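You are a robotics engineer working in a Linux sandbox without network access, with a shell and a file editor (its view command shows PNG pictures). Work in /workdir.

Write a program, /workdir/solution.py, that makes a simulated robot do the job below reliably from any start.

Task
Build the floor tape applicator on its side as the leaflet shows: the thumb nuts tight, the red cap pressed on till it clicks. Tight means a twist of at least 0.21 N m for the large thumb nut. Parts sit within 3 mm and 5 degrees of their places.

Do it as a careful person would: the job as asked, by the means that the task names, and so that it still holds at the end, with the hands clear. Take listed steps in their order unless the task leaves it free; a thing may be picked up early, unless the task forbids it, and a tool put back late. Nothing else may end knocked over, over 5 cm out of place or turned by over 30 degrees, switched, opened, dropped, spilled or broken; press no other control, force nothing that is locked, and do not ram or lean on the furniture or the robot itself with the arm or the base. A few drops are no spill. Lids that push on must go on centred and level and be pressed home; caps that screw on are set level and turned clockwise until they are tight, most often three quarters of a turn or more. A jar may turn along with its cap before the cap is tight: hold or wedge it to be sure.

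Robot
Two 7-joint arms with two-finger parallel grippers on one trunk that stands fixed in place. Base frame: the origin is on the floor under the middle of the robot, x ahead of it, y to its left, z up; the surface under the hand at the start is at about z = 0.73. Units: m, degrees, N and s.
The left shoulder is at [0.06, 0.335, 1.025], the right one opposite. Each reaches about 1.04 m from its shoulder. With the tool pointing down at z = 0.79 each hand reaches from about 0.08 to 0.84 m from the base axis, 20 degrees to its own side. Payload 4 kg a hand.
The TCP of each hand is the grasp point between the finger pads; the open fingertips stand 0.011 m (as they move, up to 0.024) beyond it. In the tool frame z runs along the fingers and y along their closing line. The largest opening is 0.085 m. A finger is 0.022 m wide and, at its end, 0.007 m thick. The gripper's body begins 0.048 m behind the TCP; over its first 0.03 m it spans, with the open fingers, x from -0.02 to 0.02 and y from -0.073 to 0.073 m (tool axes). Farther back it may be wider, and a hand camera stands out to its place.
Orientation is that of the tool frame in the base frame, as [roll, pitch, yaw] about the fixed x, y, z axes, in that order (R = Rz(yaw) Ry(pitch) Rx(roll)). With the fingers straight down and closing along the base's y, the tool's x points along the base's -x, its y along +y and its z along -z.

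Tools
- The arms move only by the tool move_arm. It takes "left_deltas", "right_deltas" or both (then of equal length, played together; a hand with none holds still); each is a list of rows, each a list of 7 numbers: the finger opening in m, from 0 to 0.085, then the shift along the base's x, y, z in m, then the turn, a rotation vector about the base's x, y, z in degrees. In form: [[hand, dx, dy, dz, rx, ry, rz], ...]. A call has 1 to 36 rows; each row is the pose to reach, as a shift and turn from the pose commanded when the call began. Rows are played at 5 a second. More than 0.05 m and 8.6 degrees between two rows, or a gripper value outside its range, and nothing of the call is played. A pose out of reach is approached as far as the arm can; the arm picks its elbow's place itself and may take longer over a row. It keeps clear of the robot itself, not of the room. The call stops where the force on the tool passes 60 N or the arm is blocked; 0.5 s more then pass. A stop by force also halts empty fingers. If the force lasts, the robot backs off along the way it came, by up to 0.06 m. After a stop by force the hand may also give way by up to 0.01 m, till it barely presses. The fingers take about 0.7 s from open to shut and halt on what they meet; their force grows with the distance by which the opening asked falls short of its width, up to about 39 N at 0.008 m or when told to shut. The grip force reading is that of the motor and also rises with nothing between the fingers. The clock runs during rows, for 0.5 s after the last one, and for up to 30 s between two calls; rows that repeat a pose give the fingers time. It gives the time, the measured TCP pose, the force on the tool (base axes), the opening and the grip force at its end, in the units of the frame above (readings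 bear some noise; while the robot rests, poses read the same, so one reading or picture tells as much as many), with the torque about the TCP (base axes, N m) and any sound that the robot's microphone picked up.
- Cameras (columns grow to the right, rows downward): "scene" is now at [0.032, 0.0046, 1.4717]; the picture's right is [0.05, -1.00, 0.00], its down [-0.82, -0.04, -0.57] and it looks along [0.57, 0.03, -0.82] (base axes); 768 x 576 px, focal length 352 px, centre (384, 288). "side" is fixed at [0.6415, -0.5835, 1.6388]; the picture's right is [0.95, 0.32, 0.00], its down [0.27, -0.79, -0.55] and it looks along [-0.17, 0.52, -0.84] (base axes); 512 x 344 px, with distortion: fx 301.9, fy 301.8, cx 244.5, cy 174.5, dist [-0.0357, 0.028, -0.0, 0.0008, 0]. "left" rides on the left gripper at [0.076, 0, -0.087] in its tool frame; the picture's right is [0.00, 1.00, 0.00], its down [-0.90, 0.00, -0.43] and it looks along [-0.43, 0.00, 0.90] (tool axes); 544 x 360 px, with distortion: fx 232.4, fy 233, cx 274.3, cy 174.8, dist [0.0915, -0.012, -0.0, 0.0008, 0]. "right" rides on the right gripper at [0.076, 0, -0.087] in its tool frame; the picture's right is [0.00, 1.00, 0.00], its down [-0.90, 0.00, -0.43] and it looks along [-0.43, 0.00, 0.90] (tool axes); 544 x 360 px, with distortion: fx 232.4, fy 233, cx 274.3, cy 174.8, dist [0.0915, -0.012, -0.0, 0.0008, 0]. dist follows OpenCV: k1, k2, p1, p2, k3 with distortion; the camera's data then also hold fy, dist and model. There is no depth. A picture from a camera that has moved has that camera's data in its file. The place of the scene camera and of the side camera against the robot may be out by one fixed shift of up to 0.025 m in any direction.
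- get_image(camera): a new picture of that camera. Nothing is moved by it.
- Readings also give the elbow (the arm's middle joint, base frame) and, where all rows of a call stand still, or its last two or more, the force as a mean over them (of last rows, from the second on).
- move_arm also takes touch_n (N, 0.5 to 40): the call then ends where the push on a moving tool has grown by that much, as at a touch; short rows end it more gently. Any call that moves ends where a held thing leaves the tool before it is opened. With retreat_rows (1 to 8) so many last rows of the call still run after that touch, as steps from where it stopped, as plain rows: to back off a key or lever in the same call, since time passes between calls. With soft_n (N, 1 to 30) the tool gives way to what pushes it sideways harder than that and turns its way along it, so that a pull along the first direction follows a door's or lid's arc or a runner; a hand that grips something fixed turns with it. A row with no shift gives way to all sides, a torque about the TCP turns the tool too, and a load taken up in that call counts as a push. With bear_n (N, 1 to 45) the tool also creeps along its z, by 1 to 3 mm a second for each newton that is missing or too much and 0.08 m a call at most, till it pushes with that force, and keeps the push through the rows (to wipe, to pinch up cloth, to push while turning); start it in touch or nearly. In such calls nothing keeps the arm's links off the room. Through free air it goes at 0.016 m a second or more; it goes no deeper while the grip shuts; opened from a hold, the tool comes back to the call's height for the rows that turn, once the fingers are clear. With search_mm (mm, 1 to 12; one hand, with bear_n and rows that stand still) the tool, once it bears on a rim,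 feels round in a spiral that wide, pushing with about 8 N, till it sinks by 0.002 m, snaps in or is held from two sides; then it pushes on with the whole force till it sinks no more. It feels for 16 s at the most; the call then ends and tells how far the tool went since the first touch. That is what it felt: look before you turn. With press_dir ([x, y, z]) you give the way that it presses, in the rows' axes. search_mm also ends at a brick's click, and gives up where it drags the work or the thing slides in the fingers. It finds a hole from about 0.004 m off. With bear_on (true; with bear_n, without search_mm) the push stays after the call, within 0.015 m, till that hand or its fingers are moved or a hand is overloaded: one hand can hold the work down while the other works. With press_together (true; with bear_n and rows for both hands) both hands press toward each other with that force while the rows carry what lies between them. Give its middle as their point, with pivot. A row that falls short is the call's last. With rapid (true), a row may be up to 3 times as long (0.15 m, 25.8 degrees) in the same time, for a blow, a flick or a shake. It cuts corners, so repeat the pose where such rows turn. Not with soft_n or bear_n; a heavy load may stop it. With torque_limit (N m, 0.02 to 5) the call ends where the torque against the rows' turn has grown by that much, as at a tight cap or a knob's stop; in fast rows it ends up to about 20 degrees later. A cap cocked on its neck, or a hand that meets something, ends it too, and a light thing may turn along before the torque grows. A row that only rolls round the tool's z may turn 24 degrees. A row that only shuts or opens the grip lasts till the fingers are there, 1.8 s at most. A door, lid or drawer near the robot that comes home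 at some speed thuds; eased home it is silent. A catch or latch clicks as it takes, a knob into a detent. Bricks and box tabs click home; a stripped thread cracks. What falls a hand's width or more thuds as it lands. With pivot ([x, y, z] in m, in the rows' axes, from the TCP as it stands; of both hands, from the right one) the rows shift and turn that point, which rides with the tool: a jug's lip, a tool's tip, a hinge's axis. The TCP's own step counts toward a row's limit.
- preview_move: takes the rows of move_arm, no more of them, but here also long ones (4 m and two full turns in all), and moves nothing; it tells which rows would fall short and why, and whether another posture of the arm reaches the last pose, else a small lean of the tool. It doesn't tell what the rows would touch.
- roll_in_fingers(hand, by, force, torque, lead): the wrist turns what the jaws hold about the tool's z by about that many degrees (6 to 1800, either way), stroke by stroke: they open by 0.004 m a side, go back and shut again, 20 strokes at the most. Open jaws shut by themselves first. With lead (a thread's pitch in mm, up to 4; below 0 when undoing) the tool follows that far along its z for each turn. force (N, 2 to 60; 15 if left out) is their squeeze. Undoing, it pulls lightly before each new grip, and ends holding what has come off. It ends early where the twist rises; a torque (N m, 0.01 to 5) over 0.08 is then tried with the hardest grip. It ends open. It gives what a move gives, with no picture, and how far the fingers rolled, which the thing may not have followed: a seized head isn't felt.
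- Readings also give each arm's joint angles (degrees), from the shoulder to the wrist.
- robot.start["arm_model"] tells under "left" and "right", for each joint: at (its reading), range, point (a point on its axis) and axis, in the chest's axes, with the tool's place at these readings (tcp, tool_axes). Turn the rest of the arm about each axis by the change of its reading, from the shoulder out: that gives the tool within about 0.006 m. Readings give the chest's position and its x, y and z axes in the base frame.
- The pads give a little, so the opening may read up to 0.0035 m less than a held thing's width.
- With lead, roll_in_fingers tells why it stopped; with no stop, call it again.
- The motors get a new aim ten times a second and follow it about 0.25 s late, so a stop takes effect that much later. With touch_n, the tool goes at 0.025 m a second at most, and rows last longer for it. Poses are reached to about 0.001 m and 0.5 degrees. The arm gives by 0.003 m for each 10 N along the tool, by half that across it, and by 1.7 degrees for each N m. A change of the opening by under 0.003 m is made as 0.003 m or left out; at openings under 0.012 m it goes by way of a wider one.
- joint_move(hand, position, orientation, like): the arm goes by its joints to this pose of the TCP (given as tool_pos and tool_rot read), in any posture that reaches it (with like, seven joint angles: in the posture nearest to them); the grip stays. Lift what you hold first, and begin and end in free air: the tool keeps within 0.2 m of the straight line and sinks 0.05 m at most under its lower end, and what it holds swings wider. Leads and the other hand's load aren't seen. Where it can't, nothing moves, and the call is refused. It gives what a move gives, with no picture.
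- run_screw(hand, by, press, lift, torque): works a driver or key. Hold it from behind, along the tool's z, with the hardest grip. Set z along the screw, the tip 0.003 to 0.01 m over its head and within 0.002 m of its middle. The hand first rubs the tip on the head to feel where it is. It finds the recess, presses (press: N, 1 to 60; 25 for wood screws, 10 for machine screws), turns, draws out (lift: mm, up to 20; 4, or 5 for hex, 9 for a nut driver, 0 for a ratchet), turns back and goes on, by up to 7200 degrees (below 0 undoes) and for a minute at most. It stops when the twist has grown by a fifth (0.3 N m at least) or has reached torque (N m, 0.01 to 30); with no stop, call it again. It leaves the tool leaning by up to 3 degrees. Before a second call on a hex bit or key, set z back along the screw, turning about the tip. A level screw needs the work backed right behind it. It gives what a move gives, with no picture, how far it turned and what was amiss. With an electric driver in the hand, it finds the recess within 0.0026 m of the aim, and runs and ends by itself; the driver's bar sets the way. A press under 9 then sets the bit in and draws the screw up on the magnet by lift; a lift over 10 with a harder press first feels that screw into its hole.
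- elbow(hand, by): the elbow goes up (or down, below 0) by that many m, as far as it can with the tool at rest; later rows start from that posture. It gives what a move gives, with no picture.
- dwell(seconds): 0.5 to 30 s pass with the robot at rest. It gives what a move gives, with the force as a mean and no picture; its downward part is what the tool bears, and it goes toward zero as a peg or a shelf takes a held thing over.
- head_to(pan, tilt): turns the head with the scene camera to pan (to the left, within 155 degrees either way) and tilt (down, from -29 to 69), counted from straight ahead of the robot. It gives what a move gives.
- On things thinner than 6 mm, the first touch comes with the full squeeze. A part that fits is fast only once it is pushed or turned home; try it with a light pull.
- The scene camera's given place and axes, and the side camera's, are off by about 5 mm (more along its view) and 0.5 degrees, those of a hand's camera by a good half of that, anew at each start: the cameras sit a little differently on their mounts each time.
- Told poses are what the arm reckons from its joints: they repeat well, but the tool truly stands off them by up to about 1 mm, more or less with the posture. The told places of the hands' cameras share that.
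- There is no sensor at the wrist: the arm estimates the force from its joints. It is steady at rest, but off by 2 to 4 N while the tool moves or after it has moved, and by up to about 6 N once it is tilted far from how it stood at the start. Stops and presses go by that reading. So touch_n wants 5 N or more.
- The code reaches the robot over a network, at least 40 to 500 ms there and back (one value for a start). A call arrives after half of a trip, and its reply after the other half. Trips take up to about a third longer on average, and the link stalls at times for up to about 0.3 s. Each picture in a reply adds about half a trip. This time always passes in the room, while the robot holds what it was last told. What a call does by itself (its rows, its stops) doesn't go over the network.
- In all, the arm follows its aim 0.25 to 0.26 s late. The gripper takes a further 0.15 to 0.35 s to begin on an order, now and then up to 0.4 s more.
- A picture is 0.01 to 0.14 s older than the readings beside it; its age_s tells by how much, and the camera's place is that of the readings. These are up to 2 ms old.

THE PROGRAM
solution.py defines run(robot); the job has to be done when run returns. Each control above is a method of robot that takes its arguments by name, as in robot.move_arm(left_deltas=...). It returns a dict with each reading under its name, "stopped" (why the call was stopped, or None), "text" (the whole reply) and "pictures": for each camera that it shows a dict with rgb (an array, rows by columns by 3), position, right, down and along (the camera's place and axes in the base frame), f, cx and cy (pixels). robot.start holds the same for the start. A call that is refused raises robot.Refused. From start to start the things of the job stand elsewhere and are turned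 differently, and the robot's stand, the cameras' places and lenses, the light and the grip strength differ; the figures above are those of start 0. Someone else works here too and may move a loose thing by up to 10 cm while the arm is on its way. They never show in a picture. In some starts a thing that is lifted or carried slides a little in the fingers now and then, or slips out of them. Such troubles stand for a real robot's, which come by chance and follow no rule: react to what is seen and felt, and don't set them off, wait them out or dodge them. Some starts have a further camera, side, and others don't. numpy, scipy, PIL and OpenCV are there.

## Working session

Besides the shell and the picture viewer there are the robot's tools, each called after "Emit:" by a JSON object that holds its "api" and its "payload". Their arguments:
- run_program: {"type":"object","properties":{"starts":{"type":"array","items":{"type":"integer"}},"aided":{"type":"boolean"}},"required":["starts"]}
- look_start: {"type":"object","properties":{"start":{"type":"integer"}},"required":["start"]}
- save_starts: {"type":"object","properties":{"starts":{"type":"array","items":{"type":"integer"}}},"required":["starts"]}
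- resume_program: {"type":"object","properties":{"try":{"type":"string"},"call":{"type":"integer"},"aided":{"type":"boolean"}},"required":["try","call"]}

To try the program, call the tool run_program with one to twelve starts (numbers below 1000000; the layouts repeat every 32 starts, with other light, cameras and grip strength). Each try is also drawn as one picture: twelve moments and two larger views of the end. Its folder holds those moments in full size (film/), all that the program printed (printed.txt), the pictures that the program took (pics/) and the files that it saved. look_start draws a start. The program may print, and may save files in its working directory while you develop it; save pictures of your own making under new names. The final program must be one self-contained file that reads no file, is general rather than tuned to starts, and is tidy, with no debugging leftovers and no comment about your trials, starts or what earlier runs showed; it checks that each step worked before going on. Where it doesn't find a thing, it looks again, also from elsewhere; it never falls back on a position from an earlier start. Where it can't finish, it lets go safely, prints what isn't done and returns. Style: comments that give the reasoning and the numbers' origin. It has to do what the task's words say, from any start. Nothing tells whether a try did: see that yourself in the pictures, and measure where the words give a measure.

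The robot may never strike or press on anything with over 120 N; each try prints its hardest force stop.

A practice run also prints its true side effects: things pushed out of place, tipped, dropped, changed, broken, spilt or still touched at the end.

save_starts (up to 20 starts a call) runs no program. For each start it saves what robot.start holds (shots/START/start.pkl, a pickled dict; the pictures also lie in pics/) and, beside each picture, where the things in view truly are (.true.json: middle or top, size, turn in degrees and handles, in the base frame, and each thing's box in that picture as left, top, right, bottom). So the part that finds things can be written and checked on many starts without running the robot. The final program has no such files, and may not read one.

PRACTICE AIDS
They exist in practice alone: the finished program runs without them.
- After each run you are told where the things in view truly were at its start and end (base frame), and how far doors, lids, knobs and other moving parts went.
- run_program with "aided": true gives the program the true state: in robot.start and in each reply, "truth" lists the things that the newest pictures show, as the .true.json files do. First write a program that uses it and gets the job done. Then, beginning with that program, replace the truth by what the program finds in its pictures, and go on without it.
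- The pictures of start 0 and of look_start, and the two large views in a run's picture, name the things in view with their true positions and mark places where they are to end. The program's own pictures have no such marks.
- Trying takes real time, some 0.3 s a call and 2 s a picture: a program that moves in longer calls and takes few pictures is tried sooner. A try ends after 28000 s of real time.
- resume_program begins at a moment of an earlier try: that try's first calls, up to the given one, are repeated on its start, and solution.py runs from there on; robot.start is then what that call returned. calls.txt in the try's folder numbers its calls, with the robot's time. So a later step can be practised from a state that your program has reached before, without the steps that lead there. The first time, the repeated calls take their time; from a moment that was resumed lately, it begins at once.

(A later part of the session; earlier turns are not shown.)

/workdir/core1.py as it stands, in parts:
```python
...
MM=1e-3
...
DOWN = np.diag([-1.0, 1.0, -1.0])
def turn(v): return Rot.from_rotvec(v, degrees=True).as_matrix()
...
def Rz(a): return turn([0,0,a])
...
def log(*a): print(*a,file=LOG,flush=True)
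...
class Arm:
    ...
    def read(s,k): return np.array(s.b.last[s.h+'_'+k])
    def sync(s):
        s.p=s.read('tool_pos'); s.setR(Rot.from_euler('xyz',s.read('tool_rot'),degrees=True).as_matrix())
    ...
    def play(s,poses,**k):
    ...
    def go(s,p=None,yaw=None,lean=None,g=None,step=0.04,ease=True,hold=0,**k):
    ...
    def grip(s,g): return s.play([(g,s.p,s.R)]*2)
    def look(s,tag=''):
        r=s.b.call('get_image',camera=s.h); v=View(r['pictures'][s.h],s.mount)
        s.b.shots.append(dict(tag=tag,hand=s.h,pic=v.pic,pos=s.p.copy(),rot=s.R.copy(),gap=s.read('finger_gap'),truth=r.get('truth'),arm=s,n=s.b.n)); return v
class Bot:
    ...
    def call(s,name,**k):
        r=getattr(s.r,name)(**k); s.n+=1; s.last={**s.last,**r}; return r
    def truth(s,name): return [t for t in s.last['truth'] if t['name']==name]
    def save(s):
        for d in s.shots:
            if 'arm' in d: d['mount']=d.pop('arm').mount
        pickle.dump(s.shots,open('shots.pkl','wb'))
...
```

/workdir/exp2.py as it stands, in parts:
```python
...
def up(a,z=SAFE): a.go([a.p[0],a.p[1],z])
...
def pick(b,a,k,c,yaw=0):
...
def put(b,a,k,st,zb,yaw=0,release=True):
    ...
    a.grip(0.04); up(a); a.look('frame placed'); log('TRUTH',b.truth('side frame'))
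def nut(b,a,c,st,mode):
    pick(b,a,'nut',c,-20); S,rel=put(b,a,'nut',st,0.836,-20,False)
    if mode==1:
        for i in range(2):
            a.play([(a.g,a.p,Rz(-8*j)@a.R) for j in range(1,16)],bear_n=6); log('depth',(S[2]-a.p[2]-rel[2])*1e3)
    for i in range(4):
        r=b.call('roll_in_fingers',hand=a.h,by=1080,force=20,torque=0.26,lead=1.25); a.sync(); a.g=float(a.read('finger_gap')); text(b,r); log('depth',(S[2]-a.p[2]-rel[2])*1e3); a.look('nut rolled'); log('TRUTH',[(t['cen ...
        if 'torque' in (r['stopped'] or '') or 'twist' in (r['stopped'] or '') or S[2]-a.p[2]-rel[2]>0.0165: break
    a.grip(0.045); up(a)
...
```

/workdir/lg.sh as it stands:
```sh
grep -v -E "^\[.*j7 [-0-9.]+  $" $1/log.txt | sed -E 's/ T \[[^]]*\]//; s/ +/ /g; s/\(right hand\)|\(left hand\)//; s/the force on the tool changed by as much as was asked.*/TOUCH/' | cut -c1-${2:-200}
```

View /workdir/v/a.png

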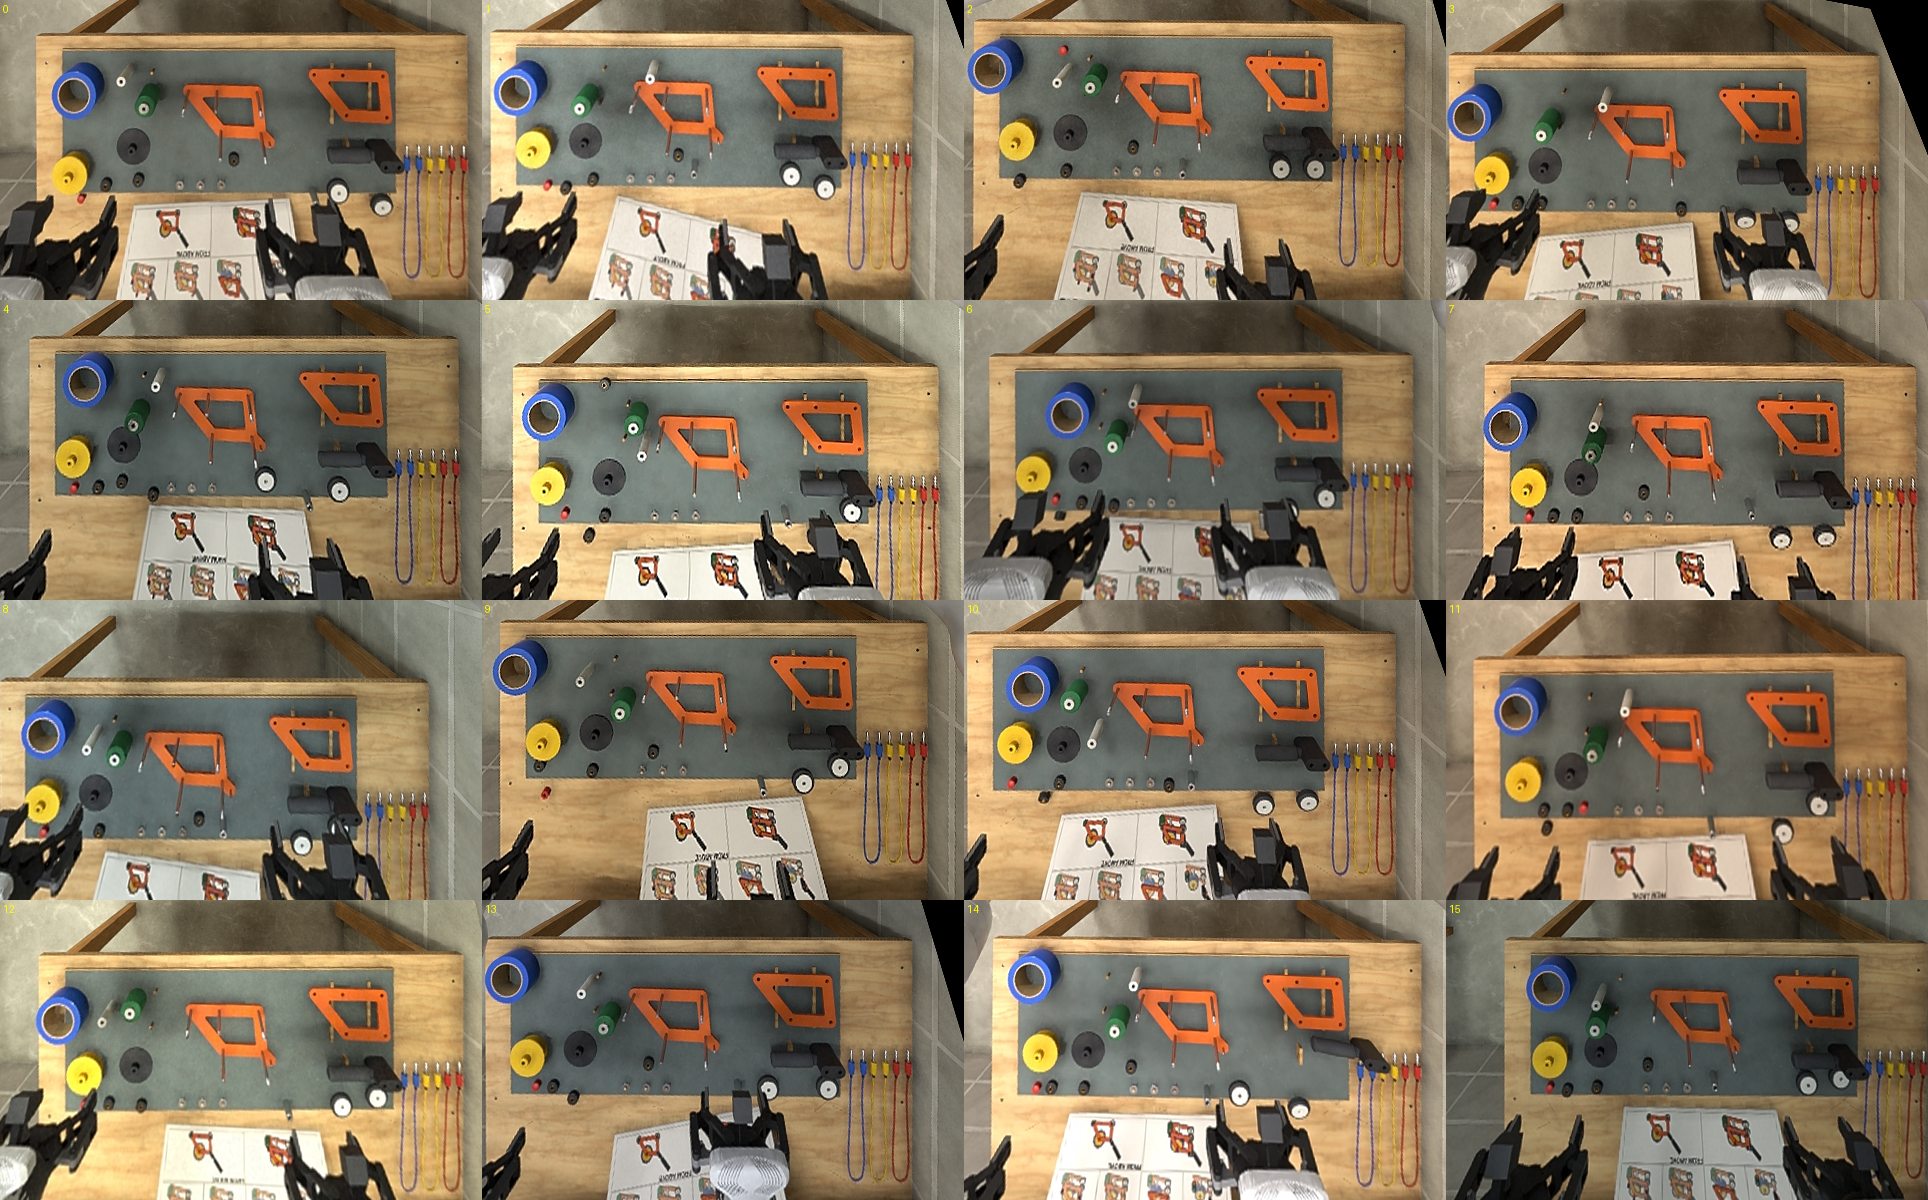

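```bash
cd /workdir && sed -n 108,120p runs/008_start13/calls.txt && cat > exp3.py <<'E'
def ik(sign,p,R):
    w=p-0.3095*R[:,2]-[0.06,0.33*sign,1.0247]; d=np.linalg.norm(w); a,b=0.4208,0.3143
    az=np.degrees(np.arctan2(w[1],w[0])); q4=np.degrees(np.arccos(np.clip((d*d-a*a-b*b)/(2*a*b),-1,1)))
    q2=np.degrees(np.arccos(w[2]/d)-np.arccos(np.clip((d*d+a*a-b*b)/(2*a*d),-1,1)))
    e=Rot.from_matrix((Rz(az)@turn([0,q2+q4,0])).T@R@np.diag([-1,-1,1.])).as_euler('ZYZ',degrees=True)
    return [-sign*az,q2,0,q4,sign*e[0],e[1],sign*e[2]]
def J(a,tag=''): log('   J',tag,a.b.last['time'],a.read('joint angles'),a.read('elbow'))
def jm(a,p,yaw):
    R=Rz(yaw)@DOWN; q=ik(a.sign,np.array(p),R); t=time.time()
    try: r=a.b.call('joint_move',hand=a.h,position=list(map(float,p)),orientation=list(map(float,Rot.from_matrix(R).as_euler('xyz',degrees=True))),like=list(map(float,q))); text(a.b,r)
    except a.b.r.Refused as e: log('REFUSED',e)
    a.yaw=yaw; a.sync(); J(a,f'jm {np.array(q)}')
def el(a,by=0.3):
    r=a.b.call('elbow',hand=a.h,by=by); text(a.b,r); J(a,'elbow')
def text(b,r): log('     >>',[l for l in r['text'].split('\n') if not l.startswith(('left','chest','head','right_elb','right_joint'))])
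def nut(b,a,c,st,mode):
    pick(b,a,'nut',c,-90); J(a); S,rel=put(b,a,'nut',st,0.836,-90,False); J(a)
    dep=lambda:log('depth',(S[2]-a.p[2]-rel[2])*1e3)
    if mode==1:
        r=a.play([(a.g,a.p,a.R)]*3,bear_n=6,search_mm=3); dep()
        for i in range(1):
            a.play([(a.g,a.p,Rz(-8*j)@a.R) for j in range(1,16)],bear_n=6); dep()
    if mode==2:
        a.play([(a.g,a.p,Rz(-20*j)@a.R) for j in range(1,7)],bear_n=4); dep()
    for i in range(5):
        r=b.call('roll_in_fingers',hand=a.h,by=1080,force=20,torque=0.26,lead=1.25); a.sync(); a.g=float(a.read('finger_gap')); text(b,r); dep(); J(a); a.look('nut rolled'); log('TRUTH',[(t['centre'],t['yaw']) for t in b.truth('large thumb nut')+b.truth('side frame')])
        if r['stopped'] or 'twist' in r['text'] or S[2]-a.p[2]-rel[2]>0.0165: break
    a.grip(0.045); up(a); jm(a,[0.55,-0.25,0.95],-90)
def run(robot):
    b=Bot(robot); L,R=b.L,b.R
    R.rig=np.r_[np.array([438.18,-0.65,752.54])*MM,np.radians(-91.15)]; R.mount=np.r_[np.array([1.4,2.23,4.81])*MM,np.radians([-0.27,0.21,0.04])]
    try:
        J(R); jm(R,[0.55,-0.25,0.95],-90)
        R.go([0.45,0.0,0.95],-90); J(R); el(R)
        R.go([0.65,-0.3,0.95],-200); J(R); el(R)
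        R.go([0.5,-0.2,0.95],-20); J(R); el(R); el(R,-0.05); el(R)
        jm(R,[0.45,0.0,0.95],-200); jm(R,[0.65,-0.2,0.92],-90)
        for y,st in zip((-0.205,-0.15,-0.095),'PAH'): pick(b,R,'washer',[0.668,y,0.748],-90); J(R); put(b,R,'washer',st,0.834,-90); J(R)
        for i,c in enumerate([(0.609,-0.143),(0.697,-0.346),(0.669,-0.401)]): nut(b,R,[*c,0.74],'PAH'[i],i)
        pick(b,R,'cap',[0.665,-0.446,0.74],-90); S,rel=put(b,R,'cap','S',0.834,-90,False)
        for f in (8,15,30,45):
            r=R.play([(R.g,R.p,R.R)]*10,bear_n=f); log('depth',(S[2]-R.p[2]-rel[2])*1e3); R.look('cap press')
            if 'click' in r['text']: break
        R.grip(0.04); up(R); R.look('cap placed')
    finally: b.save()
E
python3 - <<'E'
s=open('/workdir/exp2.py').read(); s=s[:s.index('def nut(')]
open('/workdir/solution.py','w').write(open('/workdir/core1.py').read()+s+open('/workdir/exp3.py').read())
E
grep -E "^\[11[0-9]\]" runs/008_start13/log.txt | cut -c1-80
```

```text
108 218.1 s move_arm
109 225.2 s move_arm
110 225.5 s get_image
111 227.3 s move_arm
112 228.7 s move_arm
113 229.1 s get_image
114 230.4 s move_arm
115 234.6 s move_arm
116 238.8 s move_arm
117 240.9 s move_arm
118 241.3 s get_image
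119 243.3 s move_arm
120 244.8 s move_arm
[111] t227.3 left p [435.4 -64.1 846.6] err [-0.44 -0.2   0.92] F [-0.6  1.3  2.
[112] t228.7 left p [435.5 -64.2 900.2] err [-0.34 -0.3   0.2 ] F [-0.4 -1.5  0.
[114] t230.4 left p [436.  -63.7 950.1] err [0.16 0.2  0.1 ] F [-0.7  0.2  1.3] 
[115] t234.6 left p [ 329.3  369.7 1000. ] err [-0.7 -0.3  0. ] F [ 0.  -1.1  0.
[116] t238.8 right p [ 704.9 -210.4  998.6] err [-13.1  -5.4  -1.4] F [ 0.2  1.3
[117] t240.9 right p [ 704.5 -211.1  839.2] err [-13.5  -6.1  -0.8] F [-1.   2. 
[119] t243.3 right p [ 654.6 -210.5  784.7] err [-13.45  -5.49  -0.83] F [ 1.1  
```

Emit:
{"api": "resume_program", "payload": {"try": "008_start13", "call": 115, "aided": true}}

```text
start 13: the program ran to its end; ended at 996 s after 170 calls; force stops 0; side effects: none; picture: runs/009_start13/film.png
truly, at the start (base frame, m): applicator wheel middle [0.663, 0.334, 0.748], turned -58.0 degrees; applicator wheel middle [0.666, 0.177, 0.748], turned 171.0 degrees; axle spacer middle [0.659, 0.095, 0.761], turned 162.0 degrees; pressure roller middle [0.479, -0.241, 0.777], turned 6.0 degrees; guide roller middle [0.4, -0.295, 0.777], turned 106.0 degrees; spool disc middle [0.578, -0.33, 0.75], turned -90.0 degrees; blue court tape roll middle [0.381, -0.496, 0.765], turned 1.0 degrees; spool hub middle [0.578, -0.455, 0.765], turned -90.0 degrees; applicator handle middle [0.573, 0.264, 0.777], turned -90.0 degrees; side frame middle [0.446, 0.245, 0.752], turned -90.0 degrees; steel washer middle [0.668, -0.095, 0.749], turned -90.0 degrees; steel washer middle [0.668, -0.15, 0.749], turned -90.0 degrees; steel washer middle [0.668, -0.205, 0.749], turned -90.0 degrees; large thumb nut middle [0.609, -0.143, 0.747],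 turned -22.0 degrees; large thumb nut middle [0.696, -0.347, 0.747], turned -146.0 degrees; large thumb nut middle [0.668, -0.401, 0.747], turned -90.0 degrees
truly, at the end (base frame, m): applicator wheel middle [0.663, 0.334, 0.748], turned -58.0 degrees; applicator wheel middle [0.666, 0.177, 0.748], turned 171.0 degrees; axle spacer middle [0.68, 0.077, 0.749], turned -131.0 degrees; pressure roller middle [0.42, -0.181, 0.789], turned 21.0 degrees; guide roller middle [0.428, -0.106, 0.789], turned 133.0 degrees; spool disc middle [0.578, -0.33, 0.75], turned -90.0 degrees; blue court tape roll middle [0.381, -0.496, 0.765], turned 1.0 degrees; spool hub middle [0.578, -0.455, 0.765], turned -90.0 degrees; applicator handle middle [0.592, 0.047, 0.789], turned 40.0 degrees; side frame middle [0.478, -0.089, 0.831], turned -94.0 degrees; steel washer middle [0.537, 0.001, 0.836], turned -92.0 degrees; steel washer middle [0.436, -0.002, 0.834], turned -96.0 degrees; steel washer middle [0.42, -0.18, 0.836], turned -94.0 degrees; large thumb nut middle [0.42, -0.181, 0.844], turned 48.0 degrees; large thumb nut middle [0.437, -0.001, 0.842], turned -41.0 degrees; large thumb nut middle [0.69, 0.144, 0.756], turned -131.0 degrees
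```

```bash
cd /workdir && bash lg.sh runs/009_start13 420 | sed -E "s/'right_wrist_torque[^']*', //; s/'right_mean force[^']*', //; s/'right_grip_force[^']*', //; s/right_//g; s/'tool_pos[^']*', //" | head -120
```

```text
 J 234.6 [ 43.6 65.3 135.7 118.6 -43.3 111.6 -175. ] [ 0.35 -0.08 1.2 ]
 >> ['time: 248.5', 'tool_rot: [180.0, -0.1, 89.9]', 'wrist_force: [-0.4, 0.5, -0.4]', 'finger_gap: 0.085', 'grip_force: 0.0']
 J jm [ 9.27 29.97 0. 84.41 -0. 65.62 80.73] 248.5 [ 9.2 30. 0.1 84.4 -0.2 65.6 80.9] [ 0.27 -0.3 1.39]
 J 251.5 [38.7 31.8 -2.4 81.2 1.5 67.1 48.9] [ 0.24 -0.2 1.38]
 >> ['time: 252.6', 'tool_rot: [-180.0, 0.0, 90.2]', 'wrist_force: [0.3, 1.9, -1.0]', 'finger_gap: 0.085', 'right hand out of reach, approached as far as the arm can: row 1']
 J elbow 252.6 [38.6 31.8 -2.5 81.2 1.4 67. 49. ] [ 0.24 -0.2 1.38]
 J 257.6 [ 14.4 43.7 25.5 61.8 -18. 77.9 -11.6] [ 0.34 -0.26 1.33]
 >> ['time: 259.0', 'tool_rot: [-179.7, 0.0, -20.0]', 'wrist_force: [-0.4, 1.8, -1.5]', 'finger_gap: 0.085', 'right hand out of reach, approached as far as the arm can: row 1']
 J elbow 259.0 [ 9.8 42.9 15.3 61.5 -10.9 76.8 -15.9] [ 0.34 -0.29 1.33]
 J 267.5 [ -4.7 28.9 -31.7 91.6 16.4 64. 129.2] [ 0.26 -0.35 1.4 ]
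 >> ['time: 269.0', 'tool_rot: [179.8, 0.2, 160.2]', 'wrist_force: [-1.6, 1.1, -1.1]', 'finger_gap: 0.085', 'right hand out of reach, approached as far as the arm can: row 1']
 J elbow 269.0 [ 2.8 26.8 -19.9 91.9 9.9 62.8 134.9] [ 0.25 -0.33 1.4 ]
 >> ['time: 271.6', 'tool_rot: [179.8, 0.1, 160.1]', 'wrist_force: [0.8, 0.3, 0.4]', 'finger_gap: 0.085', 'grip_force: 0.2']
 J elbow 271.6 [-20. 39.3 -61.9 91. 36.1 71.6 111.9] [ 0.3 -0.43 1.35]
 >> ['time: 273.9', 'tool_rot: [179.8, 0.1, 160.2]', 'wrist_force: [0.8, 1.8, -0.8]', 'finger_gap: 0.085', 'right hand out of reach, approached as far as the arm can: row 1']
 J elbow 273.9 [ -0.1 27.5 -24.5 91.8 12.4 63.2 132.6] [ 0.25 -0.34 1.4 ]
 >> ['time: 284.6', 'tool_rot: [179.9, 0.1, -19.9]', 'wrist_force: [-1.0, 1.0, 0.2]', 'finger_gap: 0.085', 'grip_force: 0.1']
 J jm [ 40.24 31.78 0. 81.24 -0. 66.98 -60.24] 284.6 [ 40.9 31.8 1.4 81.2 -0.9 67.1 -59.3] [ 0.23 -0.19 1.38]
 >> ['time: 292.4', 'tool_rot: [-179.8, 0.0, 90.0]', 'wrist_force: [1.0, 1.8, 0.7]', 'finger_gap: 0.085', 'grip_force: 0.1']
 J jm [12.43 45.94 0. 60.29 -0. 73.77 77.57] 292.4 [11.7 46.2 -1.2 59.9 0.9 74.1 77.2] [ 0.36 -0.27 1.32]
found washer [ 668.17 -204.84 748.54]
[17] t299.3 right p [ 668.3 -204.8 770. ] err [0.13 0.04 0.18] F [-0.8 0.8 0.9] gap 0.0382 0.0 E [-0.26 1.25] j7 77.8 {'touch_n': 10} 
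gripped [ 0.05 -0.14 -0.01]
 J 305.1 [11. 49.3 -1.3 57.9 1. 72.6 77.7] [ 0.37 -0.28 1.3 ]
held washer off [-0.05 -0.47 0. ] [-0.04 -0.5 -0.06]
local [-0.98 0.01 -0.01] 4
[26] t313.2 right p [ 433.5 -179.9 865.3] err [ 0.16 -0.08 -0.52] F [-0.5 0.9 0.3] gap 0.0218 20.7 E [-0.27 1.4 ] j7 66.2 {'touch_n': 6} 
depth 8.000000000000007
drop 4.4999999999999485
[27] t314.4 right p [ 432.8 -180.2 860.3] err [-0.54 -0.38 -0.02] F [ 1. 0.9 -0.2] gap 0.0218 19.7 E [-0.27 1.4 ] j7 66.1 {'touch_n': 8} 
TRUTH [([0.668, -0.095, 0.749], 0), ([0.668, -0.15, 0.749], 0), ([0.433, -0.181, 0.835], 0)]
 J 319.3 [ 19.4 25.7 -1.2 102.5 0.8 51.6 68.9] [ 0.23 -0.27 1.4 ]
found washer [ 668.11 -149.93 748.54]
[37] t327.5 right p [ 668.1 -149.7 769.8] err [-0.01 0.23 -0.02] F [0.2 1.2 0.9] gap 0.0378 0.0 E [-0.23 1.24] j7 73.5 {'touch_n': 10} 
gripped [-0.09 0.02 -0.01]
 J 333.1 [16. 51.5 -0.9 53.3 0.7 75. 73.2] [ 0.38 -0.24 1.29]
held washer off [0.08 0.41 0. ] [0.04 1.12 0.98]
local [-0.92 -0.41 0.36] 57
[46] t341.7 right p [436.8 -1.3 866.6] err [-0.08 -0.17 0.42] F [-0.3 1.7 1.5] gap 0.0218 20.2 E [-0.18 1.36] j7 47.8 {'touch_n': 6} 
depth 8.000000000000007
drop 4.4999999999999485
[47] t342.9 right p [436.9 -1.2 860.4] err [ 0.02 -0.07 0.08] F [ 0.1 0.5 -0.3] gap 0.0218 20.1 E [-0.17 1.36] j7 47.7 {'touch_n': 8} 
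TRUTH [([0.668, -0.095, 0.749], 0), ([0.437, -0.001, 0.835], 1), ([0.433, -0.181, 0.836], 1)]
 J 347.9 [38.4 36.2 -0.7 83.3 0.6 60.2 50.7] [ 0.26 -0.18 1.36]
found washer [667.93 -95.17 748.54]
[57] t356.5 right p [668. -95.2 770.1] err [ 0.07 -0.03 0.28] F [2.2 0.4 1. ] gap 0.0374 0.1 E [-0.2 1.22] j7 69.1 {'touch_n': 10} 
gripped [-0.1 0.31 -0. ]
 J 362.4 [20.8 54.5 -0.5 47. 0.3 78.3 68.8] [ 0.38 -0.21 1.27]
held washer off [-0.13 0.44 -0.01] [-0.18 -1.02 -1.95]
local [-0.79 -0.74 0.01] 33
[66] t370.1 right p [537.5 8.8 865.6] err [ 0.3 0.06 -0.24] F [ 0.1 0.3 -1. ] gap 0.0218 19.6 E [-0.16 1.32] j7 54.8 {'touch_n': 6} 
depth 8.000000000000007
drop 4.4999999999999485
[67] t371.4 right p [537.4 8.8 860.2] err [ 0.2 0.06 -0.12] F [0.4 1.2 0.1] gap 0.0218 19.3 E [-0.16 1.31] j7 54.8 {'touch_n': 8} 
TRUTH [([0.537, 0.009, 0.836], 1), ([0.437, -0.001, 0.835], 1), ([0.433, -0.181, 0.836], 1)]
 J 376.2 [33.6 47.7 -0.1 60.6 0.1 71.7 56.4] [ 0.32 -0.16 1.31]
found nut [ 608.69 -143.16 740.54]
[77] t384.0 right p [ 608.6 -143.5 767.2] err [-0.09 -0.34 -0.18] F [-0.3 1.2 1. ] gap 0.0452 0.0 E [-0.23 1.28] j7 70.9 {'touch_n': 10} 
gripped [-0.11 0.38 0. ]
 J 389.8 [18.6 43.3 -0.1 69. 0.2 67.6 71.3] [ 0.34 -0.24 1.33]
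held nut off [ 0.54 -0.6 0. ] [ 0.4 11.97 15.57]
local [-1.13 0.01 -0.01] 4
[86] t396.9 right p [ 432.7 -180.5 877.8] err [ 0.11 -0.8 6.43] F [0.3 1.1 0.5] gap 0.0296 19.6 E [-0.27 1.41] j7 67.8 {'touch_n': 6} row 8 : TOUCH
depth 1.5689465837592786
 J 396.9 [ 21.1 24.8 -0.8 109.4 0.5 45.8 67.8] [ 0.23 -0.27 1.41]
 >> ['time: 463.7', 'tool_rot: [-179.7, -0.1, 159.5]', 'wrist_force: [0.9, 0.1, -0.2]', 'finger_gap: 0.0445', 'fingers rolled: 1010.0', 'strokes: 6']
depth 4.268946583759314
 J 463.7 [ 68. 42.8 73.3 111.2 -46.3 63.5 -175.5] [ 0.18 -0.07 1.33]
TRUTH [([0.432, -0.181, 0.849], 52.0), ([0.696, -0.347, 0.747], -146.0), ([0.668, -0.401, 0.747], -90.0), ([0.484, -0.085, 0.831], -90.0)]
 >> ['time: 523.9', 'tool_rot: [179.7, -0.3, 159.7]', 'wrist_force: [0.3, 2.5, 0.2]', 'finger_gap: 0.0445', 'fingers rolled: 720.0', 'strokes: 5']
depth 6.068946583759338
 J 523.9 [ 67.2 42. 72.1 111.7 -46.4 62.6 -175. ] [ 0.18 -0.07 1.33]
TRUTH [([0.431, -0.181, 0.846], 54.0), ([0.696, -0.347, 0.747], -146.0), ([0.668, -0.401, 0.747], -90.0), ([0.483, -0.086, 0.831], -91.0)]
 >> ['time: 592.1', 'tool_rot: [179.6, 0.1, -142.9]', 'wrist_force: [0.1, 0.8, -0.1]', 'finger_gap: 0.0445', 'fingers rolled: 682.0', 'strokes: 6', 'stopped: the twist at the wrist rose to the torque asked for']
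depth 7.968946583759351
 J 592.1 [ 59.1 33.5 55. 111.6 -34.9 53.3 -129.4] [ 0.19 -0.13 1.37]
TRUTH [([0.43, -0.181, 0.844], 52.0), ([0.696, -0.347, 0.747], -146.0), ([0.668, -0.401, 0.747], -90.0), ([0.483, -0.086, 0.831], -91.0)]
 >> ['time: 606.7', 'tool_rot: [-179.9, 0.0, 89.8]', 'wrist_force: [-0.5, 1.2, 0.3]', 'finger_gap: 0.0445', 'grip_force: 0.0']
 J jm [ 9.27 29.97 0. 84.41 -0. 65.62 80.73] 606.7 [ 9.4 30. 0.4 84.3 -0.2 65.8 80.9] [ 0.27 -0.3 1.39]
found nut [ 695.82 -347.03 740.54]
[101] t614.4 right p [ 695.4 -347.2 767.3] err [-0.42 -0.17 -0.08] F [-1.6 -0.9 0.1] gap 0.0452 0.1 E [-0.34 1.23] j7 92.8 {'touch_n': 10} 
gripped [-0.07 0.23 0. ]
 J 620.4 [-1.3 51.8 0.8 51.7 -0.6 76.5 92.2] [ 0.39 -0.34 1.28]
held nut off [-0.09 -0.3 0.01] [-0.01 12.04 15.7 ]
local [-2.17 -0.7 -0.1 ] 57
[110] t630.2 right p [436.3 -0.7 870.5] err [ 0.51 0. -0.78] F [-1.2 1.3 -1. ] gap 0.03 19.9 E [-0.17 1.37] j7 49.2 {'touch_n': 6} 
depth 8.000000000000007
 J 630.2 [41.1 35.8 0.1 90.5 -0.1 53.7 49.2] [ 0.25 -0.17 1.37]
[111] t647.6 right p [437. -0.9 868.7] err [ 1.21 -0.2 -2.58] F [-1.6 1.3 5.9] gap 0.03 19.5 E [-0.17 1.37] j7 47.3 {'bear_n': 6, 'search_mm': 3} 
 >> ['the right tool went since the first touch: [0.001, -0.0003, -0.0018]']
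depth 10.579426721884833
[112] t651.6 right p [437.7 -1.9 868.2] err [ 0.7 -1. -0.5] F [0.8 1.7 6.1] gap 0.03 19.7 E [-0.11 1.36] j7 -53.3 {'bear_n': 6} 
depth 11.07942672188489
 >> ['time: 715.8', 'tool_rot: [179.6, 0.7, -160.4]', 'wrist_force: [-0.3, 0.5, -0.6]', 'finger_gap: 0.0449', 'fingers rolled: 850.0', 'strokes: 6']
depth 13.07942672188489
 J 715.8 [ 68.2 41.5 45.4 93. -33.7 59.1 -172.9] [ 0.17 -0.07 1.34]
TRUTH [([0.42, -0.181, 0.844], 48.0), ([0.437, -0.002, 0.848], -34.0), ([0.668, -0.401, 0.747], -90.0), ([0.478, -0.089, 0.831], -94.0)]
 >> ['time: 776.9', 'tool_rot: [-179.6, 0.6, -160.6]', 'wrist_force: [-0.4, 0.4, 0.2]', 'finger_gap: 0.0452', 'fingers rolled: 720.0', 'strokes: 5']
depth 14.379426721884858
 J 776.9 [ 67.8 41.5 44. 92.4 -32. 58.9 -174.9] [ 0.17 -0.07 1.34]
TRUTH [([0.42, -0.181, 0.844], 48.0), ([0.437, -0.001, 0.846], -27.0), ([0.668, -0.401, 0.747], -90.0), ([0.478, -0.089, 0.831], -94.0)]
 >> ['time: 836.8', 'tool_rot: [-179.3, 0.0, -161.3]', 'wrist_force: [-1.0, 0.8, -0.1]', 'finger_gap: 0.0445', 'fingers rolled: 720.0', 'strokes: 5']
depth 16.079426721884893
 J 836.8 [ 67.5 42. 43.8 91.7 -31.7 59.6 -175.9] [ 0.18 -0.07 1.33]
TRUTH [([0.42, -0.181, 0.844], 48.0), ([0.437, -0.001, 0.843], -27.0), ([0.668, -0.401, 0.747], -90.0), ([0.478, -0.089, 0.831], -94.0)]
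 >> ['time: 879.7', 'tool_rot: [-179.4, -0.4, -145.8]', 'wrist_force: [-0.9, 1.2, -0.2]', 'finger_gap: 0.0445', 'fingers rolled: 320.0', 'strokes: 4', 'stopped: it turns too hard, or the strokes slip, at about 0.22 N m']
depth 16.47942672188485
 J 879.7 [ 65.1 41.1 39.6 91.2 -28.6 58.7 -163. ] [ 0.18 -0.08 1.34]
TRUTH [([0.42, -0.181, 0.844], 48.0), ([0.437, -0.001, 0.842], -41.0), ([0.668, -0.401, 0.747], -90.0), ([0.478, -0.089, 0.831], -94.0)]
 >> ['time: 895.9', 'tool_rot: [-179.9, 0.1, 89.9]', 'wrist_force: [-0.2, 0.6, -1.1]', 'finger_gap: 0.0445', 'grip_force: 0.1']
 J jm [ 9.27 29.97 0. 84.41 -0. 65.62 80.73] 895.9 [ 9. 30. -0.3 84.3 0.3 65.8 80.6] [ 0.27 -0.3 1.39]
found nut [ 667.78 -401.17 740.54]
[128] t904.0 right p [ 668. -400.7 766.9] err [ 0.22 0.47 -0.48] F [-0.2 1.1 -0.4] gap 0.0449 0.0 E [-0.37 1.25] j7 97.6 {'touch_n': 10} 
gripped [0.21 0.08 0.01]
 J 909.8 [-6.1 47.9 1.8 59.7 -1.8 72.4 97.8] [ 0.37 -0.37 1.31]
held nut off [ 0.31 -0.22 0.01] [ 1.02 10.06 13.59]
local [-1.72 -3.99 0.01] 14
[137] t919.3 right p [536.4 6.5 878. ] err [0.58 0.36 6.61] F [ 0.3 0.4 -0.4] gap 0.03 20.2 E [-0.16 1.32] j7 55.2 {'touch_n': 6} row 9 : TOUCH
depth 1.3904465167995372
 J 919.3 [35.1 45.1 0.3 70.2 -0.5 64.5 55.2] [ 0.31 -0.16 1.32]
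```

View /workdir/runs/009_start13/film.png

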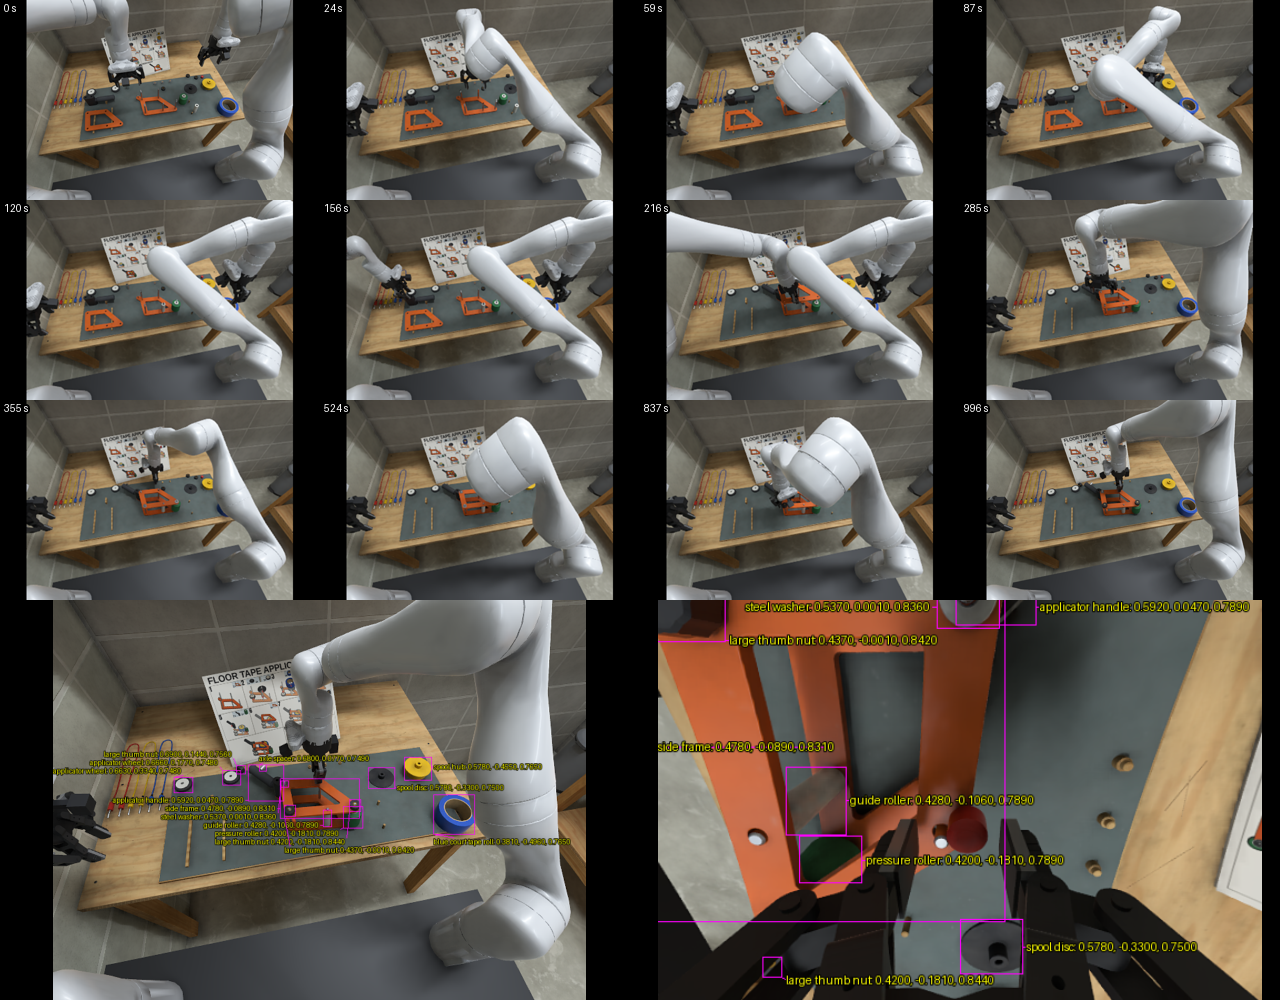

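```bash
cd /workdir
head -3 runs/009_start13/calls.txt; grep -E "^\[8[0-6]\]" runs/009_start13/log.txt | cut -c1-100; awk '$2>385 && $2<400' runs/009_start13/calls.txt
```

```text
1 1.3 s move_arm
2 5.5 s move_arm
3 8.8 s move_arm
[80] t388.1 right p [ 608.3 -143.3  797.7] err [-0.39 -0.14  0.32] F [-0.5  1.2 -0.8] T [-0.15  0.  
[81] t389.8 right p [ 608.9 -143.3  902.3] err [ 0.21 -0.14  0.46] F [ 0.2  0.3 -0.1] T [0.   0.14 0
[82] t391.9 right p [ 434.  -180.   902.4] err [-0.27  0.31  0.56] F [ 1.   0.5 -1.8] T [-0.1   0.29
[83] t393.1 right p [ 434.  -180.3  885.1] err [-0.27  0.01 -0.28] F [-0.4  0.2 -0.7] T [0.1  0.03 0
[85] t394.6 right p [ 432.  -179.7  881.2] err [-0.59  0.   -0.17] F [ 0.   2.4 -0.4] T [-0.29  0.17
[86] t396.9 right p [ 432.7 -180.5  877.8] err [ 0.11 -0.8   6.43] F [0.3 1.1 0.5] T [-0.11  0.07  0
193 385.8 s move_arm
194 386.2 s get_image
195 388.1 s move_arm
196 389.8 s move_arm
197 391.9 s move_arm
198 393.1 s move_arm
199 393.4 s get_image
200 394.6 s move_arm
201 396.9 s move_arm
202 397.2 s get_image
```

```bash
cd /workdir && cat > exp4.py <<'E'
def J(a,tag=''): log('   J',tag,a.b.last['time'],a.read('joint angles'))
def T(b,a):
    a.look('t'); t=[t for t in b.truth('large thumb nut') if t['centre'][2]>0.8][0]; f=b.truth('side frame'); log('TRUTH',t['centre'],t['yaw'],t['tilt'],[(x['centre'],x['yaw']) for x in f],'hand yaw',round(a.yaw,1)); return t['centre'][2]
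def roll(a,by,step=24,lead=0,**k):
    n=int(np.ceil(abs(by)/step)); t=np.arange(1,n+1)/n
    return a.play([(a.g,a.p+[0,0,lead*MM*by*x/360],Rz(by*x)@a.R) for x in t],**k)
def run(robot):
    b=Bot(robot); a=b.R; a.g=0.0; a.yaw=-90; a.sync()
    try:
        a.go([0.4337,-0.1806,0.8815]); a.go([0.4337,-0.1806,0.866],step=0.001,ease=False,touch_n=6); z=T(b,a)
        if a.p[2]>0.875: a.play([(a.g,a.p,a.R)]*3,bear_n=6,search_mm=3); z=T(b,a)
        for i in range(12):
            a.grip(0.038); j=a.read('joint angles')[6]; y=a.yaw; roll(a,130-j,24 if i%2 else 16); a.yaw=y+130-j; J(a); a.grip(0); J(a); z=T(b,a)
            if z>0.8455:
                y=a.yaw; r=roll(a,-260,24 if i%2 else 16,1.25,torque_limit=0.2); J(a); z=T(b,a)
            else:
                for k in range(26):
                    r=roll(a,-10,5,1.25); log('   Tz',a.read('wrist_torque')[2])
                    if k%2: z=T(b,a)
                    if abs(a.read('wrist_torque')[2])>0.45: return
                if i>8: return
    finally: b.save()
E
cat core1.py exp4.py > solution.py
```

```text
(no output)
```

Emit:
{"api": "resume_program", "payload": {"try": "009_start13", "call": 198, "aided": true}}

```text
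start 13: the program ran to its end; ended at 604 s after 144 calls; force stops 0; side effects: taper nut0 is still touched; picture: runs/010_start13/film.png
truly, at the start (base frame, m): applicator wheel middle [0.663, 0.334, 0.748], turned -58.0 degrees; applicator wheel middle [0.666, 0.177, 0.748], turned 171.0 degrees; axle spacer middle [0.659, 0.095, 0.761], turned 162.0 degrees; pressure roller middle [0.479, -0.241, 0.777], turned 6.0 degrees; guide roller middle [0.4, -0.295, 0.777], turned 106.0 degrees; spool disc middle [0.578, -0.33, 0.75], turned -90.0 degrees; blue court tape roll middle [0.381, -0.496, 0.765], turned 1.0 degrees; spool hub middle [0.578, -0.455, 0.765], turned -90.0 degrees; applicator handle middle [0.573, 0.264, 0.777], turned -90.0 degrees; side frame middle [0.446, 0.245, 0.752], turned -90.0 degrees; steel washer middle [0.668, -0.095, 0.749], turned -90.0 degrees; steel washer middle [0.668, -0.15, 0.749], turned -90.0 degrees; steel washer middle [0.668, -0.205, 0.749], turned -90.0 degrees; large thumb nut middle [0.609, -0.143, 0.747], turned -22.0 degrees; large thumb nut middle [0.696, -0.347, 0.747], turned -146.0 degrees; large thumb nut middle [0.668, -0.401, 0.747], turned -90.0 degrees
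truly, at the end (base frame, m): applicator wheel middle [0.663, 0.334, 0.748], turned -58.0 degrees; applicator wheel middle [0.666, 0.177, 0.748], turned 171.0 degrees; axle spacer middle [0.659, 0.095, 0.761], turned 161.0 degrees; pressure roller middle [0.432, -0.181, 0.789], turned 25.0 degrees; guide roller middle [0.435, -0.106, 0.789], turned 136.0 degrees; spool disc middle [0.578, -0.33, 0.75], turned -90.0 degrees; blue court tape roll middle [0.381, -0.496, 0.765], turned 1.0 degrees; spool hub middle [0.578, -0.455, 0.765], turned -90.0 degrees; applicator handle middle [0.589, 0.059, 0.789], turned 45.0 degrees; side frame middle [0.485, -0.086, 0.831], turned -90.0 degrees; steel washer middle [0.538, 0.009, 0.836], turned -91.0 degrees; steel washer middle [0.438, -0.001, 0.835], turned -90.0 degrees; steel washer middle [0.432, -0.18, 0.836], turned -90.0 degrees; large thumb nut middle [0.432, -0.181, 0.844], turned -22.0 degrees; large thumb nut middle [0.696, -0.347, 0.747], turned -146.0 degrees; large thumb nut middle [0.668, -0.401, 0.747], turned -90.0 degrees
```

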